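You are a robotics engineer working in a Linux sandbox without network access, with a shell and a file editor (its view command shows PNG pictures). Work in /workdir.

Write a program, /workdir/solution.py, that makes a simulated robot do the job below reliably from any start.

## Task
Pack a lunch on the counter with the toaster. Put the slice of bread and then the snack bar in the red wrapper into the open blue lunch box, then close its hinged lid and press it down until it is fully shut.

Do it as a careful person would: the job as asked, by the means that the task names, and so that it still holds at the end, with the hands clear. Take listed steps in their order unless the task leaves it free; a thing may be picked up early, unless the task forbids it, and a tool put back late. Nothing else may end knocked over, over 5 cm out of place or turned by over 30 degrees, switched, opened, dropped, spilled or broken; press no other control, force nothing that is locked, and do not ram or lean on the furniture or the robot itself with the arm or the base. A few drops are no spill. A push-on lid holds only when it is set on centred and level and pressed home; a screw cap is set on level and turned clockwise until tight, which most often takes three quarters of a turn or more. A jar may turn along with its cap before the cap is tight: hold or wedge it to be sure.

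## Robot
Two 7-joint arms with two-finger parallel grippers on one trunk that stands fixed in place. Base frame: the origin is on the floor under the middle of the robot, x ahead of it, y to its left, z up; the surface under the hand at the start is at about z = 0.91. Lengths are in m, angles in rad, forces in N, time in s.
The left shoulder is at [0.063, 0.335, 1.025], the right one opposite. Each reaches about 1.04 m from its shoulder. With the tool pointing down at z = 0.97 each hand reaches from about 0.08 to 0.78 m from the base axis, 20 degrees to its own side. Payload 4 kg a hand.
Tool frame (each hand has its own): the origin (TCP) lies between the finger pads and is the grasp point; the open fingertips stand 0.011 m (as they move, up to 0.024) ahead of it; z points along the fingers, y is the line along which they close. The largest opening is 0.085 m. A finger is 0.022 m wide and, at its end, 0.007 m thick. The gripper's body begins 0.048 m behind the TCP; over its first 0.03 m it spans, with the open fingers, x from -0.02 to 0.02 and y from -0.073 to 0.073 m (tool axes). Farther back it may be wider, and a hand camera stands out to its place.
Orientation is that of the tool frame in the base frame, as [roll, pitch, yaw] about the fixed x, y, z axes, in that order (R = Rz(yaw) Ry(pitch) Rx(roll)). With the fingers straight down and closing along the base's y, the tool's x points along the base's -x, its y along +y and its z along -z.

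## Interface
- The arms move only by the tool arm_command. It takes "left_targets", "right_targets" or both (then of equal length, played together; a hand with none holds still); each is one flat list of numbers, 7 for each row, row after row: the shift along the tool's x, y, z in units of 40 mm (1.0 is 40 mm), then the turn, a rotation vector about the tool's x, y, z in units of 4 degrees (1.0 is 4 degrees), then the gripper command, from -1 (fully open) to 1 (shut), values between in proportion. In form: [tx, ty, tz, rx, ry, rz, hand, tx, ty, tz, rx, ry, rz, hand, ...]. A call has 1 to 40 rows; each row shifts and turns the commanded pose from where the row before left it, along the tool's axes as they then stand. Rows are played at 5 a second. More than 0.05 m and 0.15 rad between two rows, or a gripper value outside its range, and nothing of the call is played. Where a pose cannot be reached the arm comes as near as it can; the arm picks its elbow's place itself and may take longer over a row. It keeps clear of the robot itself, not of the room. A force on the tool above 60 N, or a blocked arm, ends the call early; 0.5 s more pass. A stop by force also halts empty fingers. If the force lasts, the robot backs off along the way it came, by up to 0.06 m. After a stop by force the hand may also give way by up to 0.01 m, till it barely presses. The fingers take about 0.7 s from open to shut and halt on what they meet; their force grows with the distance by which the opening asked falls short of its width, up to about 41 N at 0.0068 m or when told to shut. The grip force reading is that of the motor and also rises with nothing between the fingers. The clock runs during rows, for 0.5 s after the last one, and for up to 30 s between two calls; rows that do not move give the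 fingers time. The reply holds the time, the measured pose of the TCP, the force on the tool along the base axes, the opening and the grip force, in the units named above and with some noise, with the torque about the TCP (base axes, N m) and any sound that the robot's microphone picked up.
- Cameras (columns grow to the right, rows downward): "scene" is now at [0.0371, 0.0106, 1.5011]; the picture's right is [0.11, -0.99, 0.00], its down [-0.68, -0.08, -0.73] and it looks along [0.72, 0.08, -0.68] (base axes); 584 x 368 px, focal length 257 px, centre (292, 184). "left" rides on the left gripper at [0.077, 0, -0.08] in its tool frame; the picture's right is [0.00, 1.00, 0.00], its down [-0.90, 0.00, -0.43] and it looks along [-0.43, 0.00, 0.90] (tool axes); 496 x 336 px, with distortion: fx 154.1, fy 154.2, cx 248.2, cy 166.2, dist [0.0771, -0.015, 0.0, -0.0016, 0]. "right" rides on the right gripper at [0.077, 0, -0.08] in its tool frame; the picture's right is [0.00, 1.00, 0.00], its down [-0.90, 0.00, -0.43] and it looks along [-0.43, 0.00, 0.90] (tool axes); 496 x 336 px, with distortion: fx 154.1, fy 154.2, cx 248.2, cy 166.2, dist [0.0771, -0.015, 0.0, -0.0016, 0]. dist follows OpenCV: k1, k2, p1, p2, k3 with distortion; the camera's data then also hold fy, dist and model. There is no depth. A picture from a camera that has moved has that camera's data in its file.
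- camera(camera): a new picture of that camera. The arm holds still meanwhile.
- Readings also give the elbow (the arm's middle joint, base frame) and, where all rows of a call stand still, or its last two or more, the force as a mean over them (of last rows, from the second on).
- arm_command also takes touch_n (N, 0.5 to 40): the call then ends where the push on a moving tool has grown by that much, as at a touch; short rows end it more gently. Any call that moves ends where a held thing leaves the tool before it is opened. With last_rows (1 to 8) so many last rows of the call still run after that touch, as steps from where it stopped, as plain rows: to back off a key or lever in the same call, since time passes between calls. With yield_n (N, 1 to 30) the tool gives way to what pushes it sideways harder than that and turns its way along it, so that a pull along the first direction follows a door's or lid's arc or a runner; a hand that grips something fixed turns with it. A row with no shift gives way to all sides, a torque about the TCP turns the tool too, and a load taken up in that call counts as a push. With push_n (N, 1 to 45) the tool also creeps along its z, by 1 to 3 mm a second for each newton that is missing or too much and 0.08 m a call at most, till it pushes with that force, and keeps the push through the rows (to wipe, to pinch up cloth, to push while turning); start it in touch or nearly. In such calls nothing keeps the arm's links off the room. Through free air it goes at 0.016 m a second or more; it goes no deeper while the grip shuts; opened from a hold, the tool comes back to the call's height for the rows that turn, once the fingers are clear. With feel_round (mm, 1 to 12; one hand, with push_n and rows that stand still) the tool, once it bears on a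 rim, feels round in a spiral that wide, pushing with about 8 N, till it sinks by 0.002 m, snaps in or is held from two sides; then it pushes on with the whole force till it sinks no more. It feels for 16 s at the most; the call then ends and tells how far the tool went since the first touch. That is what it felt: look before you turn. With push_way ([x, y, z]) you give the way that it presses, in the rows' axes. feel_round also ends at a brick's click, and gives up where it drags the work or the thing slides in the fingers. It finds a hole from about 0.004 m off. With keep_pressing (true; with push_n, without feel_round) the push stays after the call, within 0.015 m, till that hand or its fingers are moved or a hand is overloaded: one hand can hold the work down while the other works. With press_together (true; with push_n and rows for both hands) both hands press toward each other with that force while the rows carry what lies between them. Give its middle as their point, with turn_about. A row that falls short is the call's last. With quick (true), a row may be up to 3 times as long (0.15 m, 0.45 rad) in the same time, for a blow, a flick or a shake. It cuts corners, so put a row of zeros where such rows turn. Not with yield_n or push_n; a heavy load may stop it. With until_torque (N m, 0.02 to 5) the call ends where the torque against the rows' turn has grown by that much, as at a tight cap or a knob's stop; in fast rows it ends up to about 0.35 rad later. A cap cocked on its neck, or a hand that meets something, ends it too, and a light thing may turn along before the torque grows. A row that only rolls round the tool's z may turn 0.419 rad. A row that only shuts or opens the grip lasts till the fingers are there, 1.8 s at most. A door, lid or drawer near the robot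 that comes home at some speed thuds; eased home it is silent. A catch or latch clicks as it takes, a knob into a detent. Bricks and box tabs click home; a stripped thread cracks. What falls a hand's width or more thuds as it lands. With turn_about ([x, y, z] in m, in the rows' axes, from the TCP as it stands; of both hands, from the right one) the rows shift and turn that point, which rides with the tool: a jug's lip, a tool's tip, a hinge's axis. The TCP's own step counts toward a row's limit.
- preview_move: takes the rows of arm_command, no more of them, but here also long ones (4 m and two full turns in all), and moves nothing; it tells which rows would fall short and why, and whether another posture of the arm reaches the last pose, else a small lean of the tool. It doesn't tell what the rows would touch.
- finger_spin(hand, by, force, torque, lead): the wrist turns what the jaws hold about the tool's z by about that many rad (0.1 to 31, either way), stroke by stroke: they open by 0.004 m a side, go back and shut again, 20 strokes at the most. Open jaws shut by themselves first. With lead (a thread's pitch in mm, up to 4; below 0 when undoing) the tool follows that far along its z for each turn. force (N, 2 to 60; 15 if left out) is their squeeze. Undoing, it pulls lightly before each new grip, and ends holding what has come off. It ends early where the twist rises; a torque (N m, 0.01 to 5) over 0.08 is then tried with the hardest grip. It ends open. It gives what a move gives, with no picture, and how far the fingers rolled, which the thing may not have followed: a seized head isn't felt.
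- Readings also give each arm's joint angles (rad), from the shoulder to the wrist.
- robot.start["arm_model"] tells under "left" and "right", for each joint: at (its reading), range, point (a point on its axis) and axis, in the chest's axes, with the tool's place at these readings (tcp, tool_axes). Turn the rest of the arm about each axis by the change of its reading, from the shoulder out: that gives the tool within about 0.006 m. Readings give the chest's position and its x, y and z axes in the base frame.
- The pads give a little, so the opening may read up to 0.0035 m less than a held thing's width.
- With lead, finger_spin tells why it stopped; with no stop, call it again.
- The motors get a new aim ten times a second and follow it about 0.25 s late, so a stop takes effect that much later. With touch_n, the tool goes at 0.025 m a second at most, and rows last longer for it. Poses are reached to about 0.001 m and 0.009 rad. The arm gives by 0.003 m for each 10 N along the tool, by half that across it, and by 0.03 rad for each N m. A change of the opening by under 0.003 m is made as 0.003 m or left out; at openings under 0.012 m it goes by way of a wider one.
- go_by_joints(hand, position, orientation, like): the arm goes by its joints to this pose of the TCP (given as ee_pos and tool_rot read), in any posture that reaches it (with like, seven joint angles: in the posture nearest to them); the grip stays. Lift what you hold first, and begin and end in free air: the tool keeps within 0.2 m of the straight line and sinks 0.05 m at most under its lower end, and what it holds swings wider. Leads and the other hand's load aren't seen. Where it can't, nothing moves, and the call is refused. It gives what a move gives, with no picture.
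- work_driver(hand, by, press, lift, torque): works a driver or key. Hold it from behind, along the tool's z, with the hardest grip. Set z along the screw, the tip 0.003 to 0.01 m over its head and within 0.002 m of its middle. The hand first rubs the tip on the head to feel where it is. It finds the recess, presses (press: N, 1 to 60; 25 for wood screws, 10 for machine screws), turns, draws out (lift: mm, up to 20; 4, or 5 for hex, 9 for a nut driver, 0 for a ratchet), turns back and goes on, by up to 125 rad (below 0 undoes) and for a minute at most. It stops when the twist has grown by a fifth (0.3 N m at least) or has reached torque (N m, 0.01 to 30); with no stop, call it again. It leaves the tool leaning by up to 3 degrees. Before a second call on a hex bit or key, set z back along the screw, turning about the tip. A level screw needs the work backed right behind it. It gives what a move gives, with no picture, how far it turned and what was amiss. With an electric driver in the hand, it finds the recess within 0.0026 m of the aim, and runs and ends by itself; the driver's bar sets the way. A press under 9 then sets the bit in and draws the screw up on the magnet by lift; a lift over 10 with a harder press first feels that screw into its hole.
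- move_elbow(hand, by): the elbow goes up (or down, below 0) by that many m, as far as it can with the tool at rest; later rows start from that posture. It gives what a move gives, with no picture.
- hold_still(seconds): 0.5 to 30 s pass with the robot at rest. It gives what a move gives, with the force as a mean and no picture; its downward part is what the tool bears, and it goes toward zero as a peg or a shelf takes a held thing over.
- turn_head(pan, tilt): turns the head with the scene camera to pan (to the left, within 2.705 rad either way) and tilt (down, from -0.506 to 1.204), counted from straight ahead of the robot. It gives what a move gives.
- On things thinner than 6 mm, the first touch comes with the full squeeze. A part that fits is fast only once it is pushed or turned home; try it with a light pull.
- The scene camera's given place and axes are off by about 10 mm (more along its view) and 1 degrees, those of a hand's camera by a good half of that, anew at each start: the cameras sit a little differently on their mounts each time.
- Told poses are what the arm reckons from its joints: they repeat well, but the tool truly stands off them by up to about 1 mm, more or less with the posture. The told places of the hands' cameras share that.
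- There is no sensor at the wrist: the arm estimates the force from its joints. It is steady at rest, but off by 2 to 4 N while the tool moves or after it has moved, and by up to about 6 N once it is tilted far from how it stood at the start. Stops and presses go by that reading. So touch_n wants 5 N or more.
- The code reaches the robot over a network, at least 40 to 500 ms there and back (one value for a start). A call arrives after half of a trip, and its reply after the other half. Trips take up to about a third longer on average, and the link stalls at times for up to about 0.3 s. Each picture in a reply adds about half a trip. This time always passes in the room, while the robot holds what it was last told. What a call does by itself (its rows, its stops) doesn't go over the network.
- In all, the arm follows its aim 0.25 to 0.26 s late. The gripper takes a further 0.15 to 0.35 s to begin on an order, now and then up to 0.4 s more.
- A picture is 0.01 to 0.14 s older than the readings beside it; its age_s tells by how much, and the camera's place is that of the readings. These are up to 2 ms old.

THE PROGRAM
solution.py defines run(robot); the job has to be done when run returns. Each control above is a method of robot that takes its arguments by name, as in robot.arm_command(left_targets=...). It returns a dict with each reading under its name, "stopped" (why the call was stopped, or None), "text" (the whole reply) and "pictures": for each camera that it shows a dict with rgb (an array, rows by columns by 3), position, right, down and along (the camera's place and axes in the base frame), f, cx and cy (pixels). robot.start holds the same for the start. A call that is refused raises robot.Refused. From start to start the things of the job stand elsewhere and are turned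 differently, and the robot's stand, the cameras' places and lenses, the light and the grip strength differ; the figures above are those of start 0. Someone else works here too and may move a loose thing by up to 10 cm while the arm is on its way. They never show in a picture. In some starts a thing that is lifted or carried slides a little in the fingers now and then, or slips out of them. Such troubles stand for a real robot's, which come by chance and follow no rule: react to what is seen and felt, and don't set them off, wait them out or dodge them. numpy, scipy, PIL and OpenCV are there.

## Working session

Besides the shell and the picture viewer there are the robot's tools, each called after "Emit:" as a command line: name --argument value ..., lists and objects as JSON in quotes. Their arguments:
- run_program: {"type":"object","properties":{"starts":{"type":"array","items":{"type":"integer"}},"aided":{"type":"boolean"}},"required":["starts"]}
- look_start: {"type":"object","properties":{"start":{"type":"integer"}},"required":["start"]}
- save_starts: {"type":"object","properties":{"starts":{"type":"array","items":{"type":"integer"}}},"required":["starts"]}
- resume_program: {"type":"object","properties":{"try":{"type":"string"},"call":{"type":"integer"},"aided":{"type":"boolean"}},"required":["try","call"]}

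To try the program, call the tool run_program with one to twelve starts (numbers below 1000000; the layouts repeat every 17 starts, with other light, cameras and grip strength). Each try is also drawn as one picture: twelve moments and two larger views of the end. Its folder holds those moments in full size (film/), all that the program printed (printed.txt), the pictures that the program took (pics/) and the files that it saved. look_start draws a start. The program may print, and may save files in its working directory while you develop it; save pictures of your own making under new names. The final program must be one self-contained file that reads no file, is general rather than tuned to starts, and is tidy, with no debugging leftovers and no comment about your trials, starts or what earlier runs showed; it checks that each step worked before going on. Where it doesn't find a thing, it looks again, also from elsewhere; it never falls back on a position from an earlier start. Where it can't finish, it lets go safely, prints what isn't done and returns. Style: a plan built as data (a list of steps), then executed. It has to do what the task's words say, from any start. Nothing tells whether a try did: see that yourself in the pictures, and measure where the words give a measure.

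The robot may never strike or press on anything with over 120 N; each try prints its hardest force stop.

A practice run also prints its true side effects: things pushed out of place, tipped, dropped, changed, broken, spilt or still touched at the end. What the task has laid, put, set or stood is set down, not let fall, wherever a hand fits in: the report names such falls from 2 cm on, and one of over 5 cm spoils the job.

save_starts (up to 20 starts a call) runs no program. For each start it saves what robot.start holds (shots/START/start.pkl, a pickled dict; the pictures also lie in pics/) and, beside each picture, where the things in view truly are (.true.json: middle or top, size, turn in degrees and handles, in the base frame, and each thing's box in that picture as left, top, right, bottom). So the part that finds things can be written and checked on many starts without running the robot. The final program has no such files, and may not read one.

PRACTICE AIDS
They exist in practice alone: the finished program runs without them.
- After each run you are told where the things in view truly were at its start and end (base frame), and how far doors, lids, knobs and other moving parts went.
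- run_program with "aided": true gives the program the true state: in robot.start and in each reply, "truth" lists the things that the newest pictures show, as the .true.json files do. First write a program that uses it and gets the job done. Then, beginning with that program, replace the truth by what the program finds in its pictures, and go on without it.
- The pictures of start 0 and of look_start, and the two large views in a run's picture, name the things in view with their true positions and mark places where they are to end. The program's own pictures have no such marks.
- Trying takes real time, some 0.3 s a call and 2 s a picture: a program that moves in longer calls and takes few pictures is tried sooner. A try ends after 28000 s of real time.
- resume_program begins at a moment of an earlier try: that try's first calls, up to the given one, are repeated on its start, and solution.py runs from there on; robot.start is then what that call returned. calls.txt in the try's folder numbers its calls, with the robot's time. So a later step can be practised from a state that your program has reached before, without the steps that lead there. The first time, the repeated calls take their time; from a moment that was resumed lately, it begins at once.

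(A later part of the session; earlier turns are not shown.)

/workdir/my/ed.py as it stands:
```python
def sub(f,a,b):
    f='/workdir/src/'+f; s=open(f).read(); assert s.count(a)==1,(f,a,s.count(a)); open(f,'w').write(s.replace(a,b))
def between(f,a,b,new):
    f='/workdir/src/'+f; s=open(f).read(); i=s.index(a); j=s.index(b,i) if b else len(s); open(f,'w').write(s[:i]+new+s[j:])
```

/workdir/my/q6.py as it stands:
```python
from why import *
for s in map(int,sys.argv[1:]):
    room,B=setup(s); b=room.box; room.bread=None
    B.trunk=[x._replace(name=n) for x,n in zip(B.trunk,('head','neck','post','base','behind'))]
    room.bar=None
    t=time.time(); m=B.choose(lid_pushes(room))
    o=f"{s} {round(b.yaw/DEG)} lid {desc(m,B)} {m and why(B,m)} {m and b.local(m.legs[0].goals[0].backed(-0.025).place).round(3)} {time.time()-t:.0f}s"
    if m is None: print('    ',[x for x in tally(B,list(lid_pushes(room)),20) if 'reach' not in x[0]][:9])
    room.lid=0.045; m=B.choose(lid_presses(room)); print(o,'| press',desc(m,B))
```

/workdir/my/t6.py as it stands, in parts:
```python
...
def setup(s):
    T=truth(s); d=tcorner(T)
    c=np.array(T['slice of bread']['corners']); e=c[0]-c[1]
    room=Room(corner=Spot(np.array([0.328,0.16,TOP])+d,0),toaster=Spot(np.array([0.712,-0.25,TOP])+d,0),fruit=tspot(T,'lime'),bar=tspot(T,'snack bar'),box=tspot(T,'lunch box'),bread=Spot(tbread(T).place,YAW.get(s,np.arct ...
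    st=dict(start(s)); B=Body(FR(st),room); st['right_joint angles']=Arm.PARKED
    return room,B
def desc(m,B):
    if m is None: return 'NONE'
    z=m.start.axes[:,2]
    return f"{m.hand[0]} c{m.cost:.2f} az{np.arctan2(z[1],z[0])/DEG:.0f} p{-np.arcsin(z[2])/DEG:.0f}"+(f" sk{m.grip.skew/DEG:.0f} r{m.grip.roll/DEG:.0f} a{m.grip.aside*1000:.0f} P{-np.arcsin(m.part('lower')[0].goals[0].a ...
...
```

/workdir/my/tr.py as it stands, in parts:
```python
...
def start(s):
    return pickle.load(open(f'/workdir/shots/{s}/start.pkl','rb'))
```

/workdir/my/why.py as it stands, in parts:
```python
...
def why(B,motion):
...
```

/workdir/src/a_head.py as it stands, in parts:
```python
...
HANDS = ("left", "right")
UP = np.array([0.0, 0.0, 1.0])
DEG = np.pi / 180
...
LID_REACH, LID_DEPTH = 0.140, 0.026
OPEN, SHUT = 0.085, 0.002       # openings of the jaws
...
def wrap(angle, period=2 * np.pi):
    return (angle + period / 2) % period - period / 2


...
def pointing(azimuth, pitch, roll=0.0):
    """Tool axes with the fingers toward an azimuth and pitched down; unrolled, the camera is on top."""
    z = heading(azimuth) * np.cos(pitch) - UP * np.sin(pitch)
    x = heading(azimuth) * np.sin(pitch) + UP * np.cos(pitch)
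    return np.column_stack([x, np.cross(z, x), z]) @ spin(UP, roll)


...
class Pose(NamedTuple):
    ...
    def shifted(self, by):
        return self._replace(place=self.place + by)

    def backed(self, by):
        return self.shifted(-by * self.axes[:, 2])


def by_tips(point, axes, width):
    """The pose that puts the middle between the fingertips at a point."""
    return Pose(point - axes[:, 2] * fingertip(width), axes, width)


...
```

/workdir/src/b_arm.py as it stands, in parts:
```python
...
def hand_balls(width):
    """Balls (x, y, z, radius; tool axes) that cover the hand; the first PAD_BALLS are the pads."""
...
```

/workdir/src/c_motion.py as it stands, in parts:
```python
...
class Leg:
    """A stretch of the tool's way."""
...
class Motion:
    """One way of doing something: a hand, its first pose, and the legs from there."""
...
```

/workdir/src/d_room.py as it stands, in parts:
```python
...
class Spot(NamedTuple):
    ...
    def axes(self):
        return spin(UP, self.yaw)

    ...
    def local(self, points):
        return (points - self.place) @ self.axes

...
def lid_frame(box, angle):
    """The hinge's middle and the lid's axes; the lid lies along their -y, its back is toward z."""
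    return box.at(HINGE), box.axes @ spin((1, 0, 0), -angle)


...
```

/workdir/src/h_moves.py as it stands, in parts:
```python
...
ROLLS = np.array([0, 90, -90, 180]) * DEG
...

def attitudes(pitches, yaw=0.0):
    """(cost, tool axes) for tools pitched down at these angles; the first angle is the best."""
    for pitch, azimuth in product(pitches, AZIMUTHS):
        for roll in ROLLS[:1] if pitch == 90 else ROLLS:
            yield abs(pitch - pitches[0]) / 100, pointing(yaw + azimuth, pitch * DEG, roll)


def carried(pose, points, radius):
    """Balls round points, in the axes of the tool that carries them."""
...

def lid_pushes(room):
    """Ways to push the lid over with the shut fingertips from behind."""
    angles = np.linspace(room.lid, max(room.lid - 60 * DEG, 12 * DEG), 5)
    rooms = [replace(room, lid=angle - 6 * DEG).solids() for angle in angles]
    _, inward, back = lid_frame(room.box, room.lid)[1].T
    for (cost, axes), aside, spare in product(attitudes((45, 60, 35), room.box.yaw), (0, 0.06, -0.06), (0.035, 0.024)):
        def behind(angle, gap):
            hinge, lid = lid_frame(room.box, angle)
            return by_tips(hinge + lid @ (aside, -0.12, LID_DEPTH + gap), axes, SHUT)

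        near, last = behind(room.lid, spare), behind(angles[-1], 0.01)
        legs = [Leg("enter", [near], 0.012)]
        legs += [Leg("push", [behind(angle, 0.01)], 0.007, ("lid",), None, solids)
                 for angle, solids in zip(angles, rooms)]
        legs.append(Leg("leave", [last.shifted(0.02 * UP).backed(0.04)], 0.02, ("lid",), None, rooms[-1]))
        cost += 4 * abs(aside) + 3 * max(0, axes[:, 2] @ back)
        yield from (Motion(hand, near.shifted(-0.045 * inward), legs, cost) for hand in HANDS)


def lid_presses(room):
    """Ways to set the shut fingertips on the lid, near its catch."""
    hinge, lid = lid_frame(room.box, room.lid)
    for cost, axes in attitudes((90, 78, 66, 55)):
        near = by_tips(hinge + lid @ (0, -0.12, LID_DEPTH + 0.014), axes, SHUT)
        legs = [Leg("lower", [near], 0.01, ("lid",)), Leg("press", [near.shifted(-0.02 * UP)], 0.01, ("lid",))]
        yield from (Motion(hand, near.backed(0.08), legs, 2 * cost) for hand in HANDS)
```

```bash
cd /workdir/my; cat > q7.py <<'EOF'
from why import *
for s in map(int,sys.argv[1:]):
    room,B=setup(s); b=room.box; room.bread=room.bar=None
    print(s,b.place,b.yaw/DEG)
    for m in lid_pushes(room):
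        z=m.start.axes[:,2]; rel=wrap(np.arctan2(z[1],z[0])-b.yaw,np.pi)
        if abs(rel)<0.1 and z[0]>0 and abs(z[2]+.707)<0.01 and m.hand==('right' if s==0 else 'left') and abs(m.start.axes[2,0])<0.1:
            print('  ',desc(m,B),m.start.axes[:,0].round(1),b.local(m.legs[0].goals[0].backed(-0.025).place).round(3),why(B,m))
print(hand_balls(SHUT)[::4], hand_balls(SHUT)[3::4])
EOF
OMP_NUM_THREADS=1 python3 q7.py 0 7 4
```

```text
0 [0.712 0.015 0.91 ] 180.0
   r c0.55 az-0 p45 [-0. -1.  0.] [-0.     0.161  0.144] enter:cam~toaster -24
   r c0.55 az-0 p45 [-0. -1.  0.] [-0.     0.15   0.147] enter:cam~toaster -21
   r c0.79 az-0 p45 [-0. -1.  0.] [0.06  0.161 0.144] enter:link~toaster -10
   r c0.79 az-0 p45 [-0. -1.  0.] [0.06  0.15  0.147] enter:cam~toaster -3
   r c0.79 az-0 p45 [-0. -1.  0.] [-0.06   0.161  0.144] enter:cam~toaster -24
   r c0.79 az-0 p45 [-0. -1.  0.] [-0.06   0.15   0.147] enter:cam~toaster -21
   r c0.55 az-0 p45 [0. 1. 0.] [-0.     0.161  0.144] enter:link~toaster -10
   r c0.55 az-0 p45 [0. 1. 0.] [-0.     0.15   0.147] enter:link~lid -0
   r c0.79 az-0 p45 [0. 1. 0.] [0.06  0.161 0.144] enter:link~toaster -10
   r c0.79 az-0 p45 [0. 1. 0.] [0.06  0.15  0.147] enter:link~lid -0
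   r c0.79 az-0 p45 [0. 1. 0.] [-0.06   0.161  0.144] enter:link~toaster -10
   r c0.79 az-0 p45 [0. 1. 0.] [-0.06   0.15   0.147] enter:link~lid -0
7 [0.674 0.104 0.91 ] -166.0
   l c0.55 az14 p45 [ 0.2 -1.   0. ] [-0.     0.161  0.144] enter:cam~toaster -20
   l c0.55 az14 p45 [ 0.2 -1.   0. ] [-0.     0.15   0.147] enter:cam~toaster -16
   l c0.79 az14 p45 [ 0.2 -1.   0. ] [0.06  0.161 0.144] push:link~lid 0
   l c0.79 az14 p45 [ 0.2 -1.   0. ] [0.06  0.15  0.147] enter:link~lid -0
   l c0.79 az14 p45 [ 0.2 -1.   0. ] [-0.06   0.161  0.144] enter:cam~toaster -24
   l c0.79 az14 p45 [ 0.2 -1.   0. ] [-0.06   0.15   0.147] enter:cam~toaster -21
   l c0.55 az14 p45 [-0.2  1.   0. ] [-0.     0.161  0.144] push:link~lid 0
   l c0.55 az14 p45 [-0.2  1.   0. ] [-0.     0.15   0.147] enter:link~lid -0
   l c0.79 az14 p45 [-0.2  1.   0. ] [0.06  0.161 0.144] push:link~lid 0
   l c0.79 az14 p45 [-0.2  1.   0. ] [0.06  0.15  0.147] enter:link~lid -0
   l c0.79 az14 p45 [-0.2  1.   0. ] [-0.06   0.161  0.144] push:link~lid 0
   l c0.79 az14 p45 [-0.2  1.   0. ] [-0.06   0.15   0.147] enter:link~lid -0
4 [0.662 0.027 0.91 ] -64.0
   l c0.55 az-64 p45 [-0.9 -0.4  0. ] [0.    0.161 0.144] push:link~lid 0
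   l c0.55 az-64 p45 [-0.9 -0.4  0. ] [0.    0.15  0.147] enter:link~lid -0
   l c0.79 az-64 p45 [-0.9 -0.4  0. ] [0.06  0.161 0.144] reach start -20
   l c0.79 az-64 p45 [-0.9 -0.4  0. ] [0.06  0.15  0.147] reach start -13
   l c0.79 az-64 p45 [-0.9 -0.4  0. ] [-0.06   0.161  0.144] push:link~lid 0
   l c0.79 az-64 p45 [-0.9 -0.4  0. ] [-0.06   0.15   0.147] enter:link~lid -0
   l c0.55 az-64 p45 [0.9 0.4 0. ] [0.    0.161 0.144] push:link~lid 0
   l c0.55 az-64 p45 [0.9 0.4 0. ] [0.    0.15  0.147] enter:link~lid -0
   l c0.79 az-64 p45 [0.9 0.4 0. ] [0.06  0.161 0.144] reach start -20
   l c0.79 az-64 p45 [0.9 0.4 0. ] [0.06  0.15  0.147] reach start -13
   l c0.79 az-64 p45 [0.9 0.4 0. ] [-0.06   0.161  0.144] push:link~lid 0
   l c0.79 az-64 p45 [0.9 0.4 0. ] [-0.06   0.15   0.147] enter:link~lid -0
[[-0.0075 -0.0045  0.0209  0.004 ]
 [-0.007  -0.005   0.0119  0.005 ]
 [-0.006  -0.006   0.0019  0.006 ]
 [-0.005  -0.008  -0.0091  0.008 ]
 [-0.007  -0.015  -0.0211  0.012 ]
 [-0.007  -0.023  -0.0291  0.011 ]
 [-0.006  -0.0389 -0.0454  0.012 ]
 [-0.006  -0.0528 -0.0617  0.012 ]
 [-0.     -0.022  -0.07    0.022 ]
 [ 0.      0.     -0.12    0.048 ]
 [ 0.082  -0.045  -0.097   0.027 ]
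 [ 0.052   0.     -0.12    0.028 ]] [[ 0.0075  0.0045  0.0209  0.004 ]
 [ 0.007   0.005   0.0119  0.005 ]
 [ 0.006   0.006   0.0019  0.006 ]
 [ 0.005   0.008  -0.0091  0.008 ]
 [ 0.007   0.015  -0.0211  0.012 ]
 [ 0.007   0.023  -0.0291  0.011 ]
 [ 0.006   0.0389 -0.0454  0.012 ]
 [ 0.006   0.0528 -0.0617  0.012 ]
 [ 0.      0.022  -0.07    0.022 ]
 [ 0.      0.     -0.24    0.048 ]
 [ 0.082   0.045  -0.097   0.027 ]]
```

```bash
cd /workdir/my; python3 - <<'EOF'
from ed import *
sub('h_moves.py','def attitudes(pitches, yaw=0.0):','def attitudes(pitches):')
sub('h_moves.py','pointing(yaw + azimuth, pitch * DEG, roll)\n\n\ndef carried','pointing(azimuth, pitch * DEG, roll)\n\n\ndef carried')
between('h_moves.py','def lid_pushes','def lid_presses','''def lid_pushes(room):
    """Ways to push the lid over with the shut fingertips from behind, at its middle or at its near end."""
    angles = np.linspace(room.lid, max(room.lid - 60 * DEG, 12 * DEG), 5)
    rooms = [replace(room, lid=angle - 8 * DEG).solids() for angle in angles]
    inward = lid_frame(room.box, room.lid)[1][:, 1]
    for azimuth, pitch, roll, aside, spare in product(
            (15, 0, -15, -45, -90, -135, -165, 180, 165), (45, 25, 60), ROLLS[:3], (0, 0.085), (0.035, 0.022)):
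        axes = pointing(room.box.yaw + azimuth * DEG, pitch * DEG, roll)

        def behind(angle, gap):
            hinge, lid = lid_frame(room.box, angle)
            return by_tips(hinge + lid @ (-aside * np.cos(azimuth * DEG), -0.115, LID_DEPTH + gap), axes, SHUT)

        near, last = behind(room.lid, spare), behind(angles[-1], 0.01)
        legs = [Leg("enter", [near], 0.012)]
        legs += [Leg("push", [behind(angle, 0.01)], 0.007, ("lid",), None, solids)
                 for angle, solids in zip(angles, rooms)]
        legs.append(Leg("leave", [last.shifted(0.03 * UP).backed(0.04)], 0.02, ("lid",), None, rooms[-1]))
        start = near.backed(0.05) if aside else near.shifted(-0.05 * inward)
        yield from (Motion(hand, start, legs, 3 * aside + abs(pitch - 45) / 100) for hand in HANDS)


''')
EOF
OMP_NUM_THREADS=1 python3 q6.py 0 1 2 3 4 5 6 7 8 > /tmp/a & OMP_NUM_THREADS=1 python3 q6.py 9 10 11 12 13 14 15 16 >/tmp/b; wait; cat /tmp/a /tmp/b
```

```text
0 180 lid l c2.12 az-0 p25 OK enter:link~lid 4 [0.085 0.147 0.143] 1s | press l c0.68 az-60 p66
1 155 lid l c0.85 az20 p45 OK push:link~lid 20 [0.06  0.16  0.139] 0s | press l c0.85 az-60 p66
2 41 lid l c0.61 az-4 p45 OK push:link~lid 18 [0.    0.16  0.139] 0s | press l c1.26 az-90 p55
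3 74 lid l c0.69 az29 p45 OK push:link~lid 20 [0.    0.16  0.139] 0s | press l c0.87 az-90 p66
4 -64 lid l c1.64 az-64 p45 OK push:link~lid 4 [-0.085  0.16   0.139] 0s | press l c1.40 az0 p55
5 88 lid l c0.55 az-2 p45 OK enter:pad~lid 29 [-0.     0.16   0.139] 0s | press l c1.14 az-60 p55
6 176 lid l c1.24 az11 p45 OK push:link~lid 9 [0.082 0.16  0.139] 0s | press l c0.82 az-90 p66
7 -166 lid l c1.61 az29 p45 OK push:link~lid 9 [0.082 0.16  0.139] 0s | press l c1.41 az-60 p78
8 43 lid l c1.21 az28 p45 OK push:link~lid 9 [0.    0.16  0.139] 0s | press l c0.97 az-90 p66
9 -156 lid l c1.86 az39 p45 OK enter:link~toaster 8 [0.082 0.16  0.139] 0s | press l c0.83 az-90 p78
10 112 lid l c0.63 az22 p45 OK enter:pad~lid 29 [-0.     0.16   0.139] 0s | press l c0.85 az-60 p66
11 -177 lid l c1.29 az18 p45 OK push:link~lid 9 [0.082 0.16  0.139] 0s | press l c0.81 az-60 p66
12 169 lid l c1.37 az34 p45 OK enter:link~toaster 14 [0.06  0.16  0.139] 0s | press l c0.81 az-90 p66
13 130 lid l c0.54 az-5 p45 OK push:link~lid 20 [-0.     0.16   0.139] 0s | press l c1.16 az-90 p66
14 -165 lid l c2.27 az15 p25 OK enter:link~toaster 4 [0.085 0.16  0.139] 1s | press l c0.86 az-60 p66
15 -23 lid l c1.04 az-38 p45 OK push:link~lid 9 [0.    0.16  0.139] 0s | press l c1.45 az0 p55
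16 17 lid l c1.06 az2 p45 OK push:link~lid 9 [0.    0.16  0.139] 0s | press l c0.83 az-60 p66
```

```bash
cd /workdir; grep -l "close" runs/0*/printed.txt; grep -h -i "close\|lay\|open" runs/01[01]_start0/printed.txt | cut -c1-170 | head -20; head -12 runs/016_start109/calls.txt; ls runs/016_start109/pics | head -30
```

```text
runs/009_start0/printed.txt
runs/011_start0/printed.txt
close left t 34.0 [0.3173, 0.0496, 0.9772] [2.354, -0.002, 1.567] F [1.5, -3.2, 0.1] w 0.018 0.4 stop None []
close left t 35.5 [0.3149, 0.0509, 0.9754] [2.357, -0.002, 1.568] F [1.3, -3.1, 0.3] w 0.0105 0.9 stop None []
lay left t 47.4 [0.7198, 0.0143, 0.9923] [2.531, 0.002, 1.571] F [0.2, -4.7, 1.1] w 0.0105 0.7 stop None []
open left t 49.6 [0.7365, 0.0159, 0.999] [2.534, 0.002, 1.57] F [-1.8, -3.8, 0.7] w 0.0447 0.1 stop None []
1 2.5 s go_by_joints
2 4.4 s go_by_joints
3 6.4 s go_by_joints
4 9.1 s go_by_joints
5 11.9 s go_by_joints
6 12.0 s camera
7 14.7 s go_by_joints
8 17.3 s go_by_joints
9 20.0 s go_by_joints
10 20.1 s camera
11 22.3 s go_by_joints
12 25.1 s go_by_joints
000_left.json
000_left.png
000_right.json
000_right.png
000_scene.json
000_scene.png
008_right.json
008_right.png
013_right.json
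013_right.png
020_scene.json
020_scene.png
025_left.json
025_left.png
030_left.json
030_left.png
036_left.json
036_left.png
040_left.json
040_left.png
044_left.json
044_left.png
049_left.json
049_left.png
```

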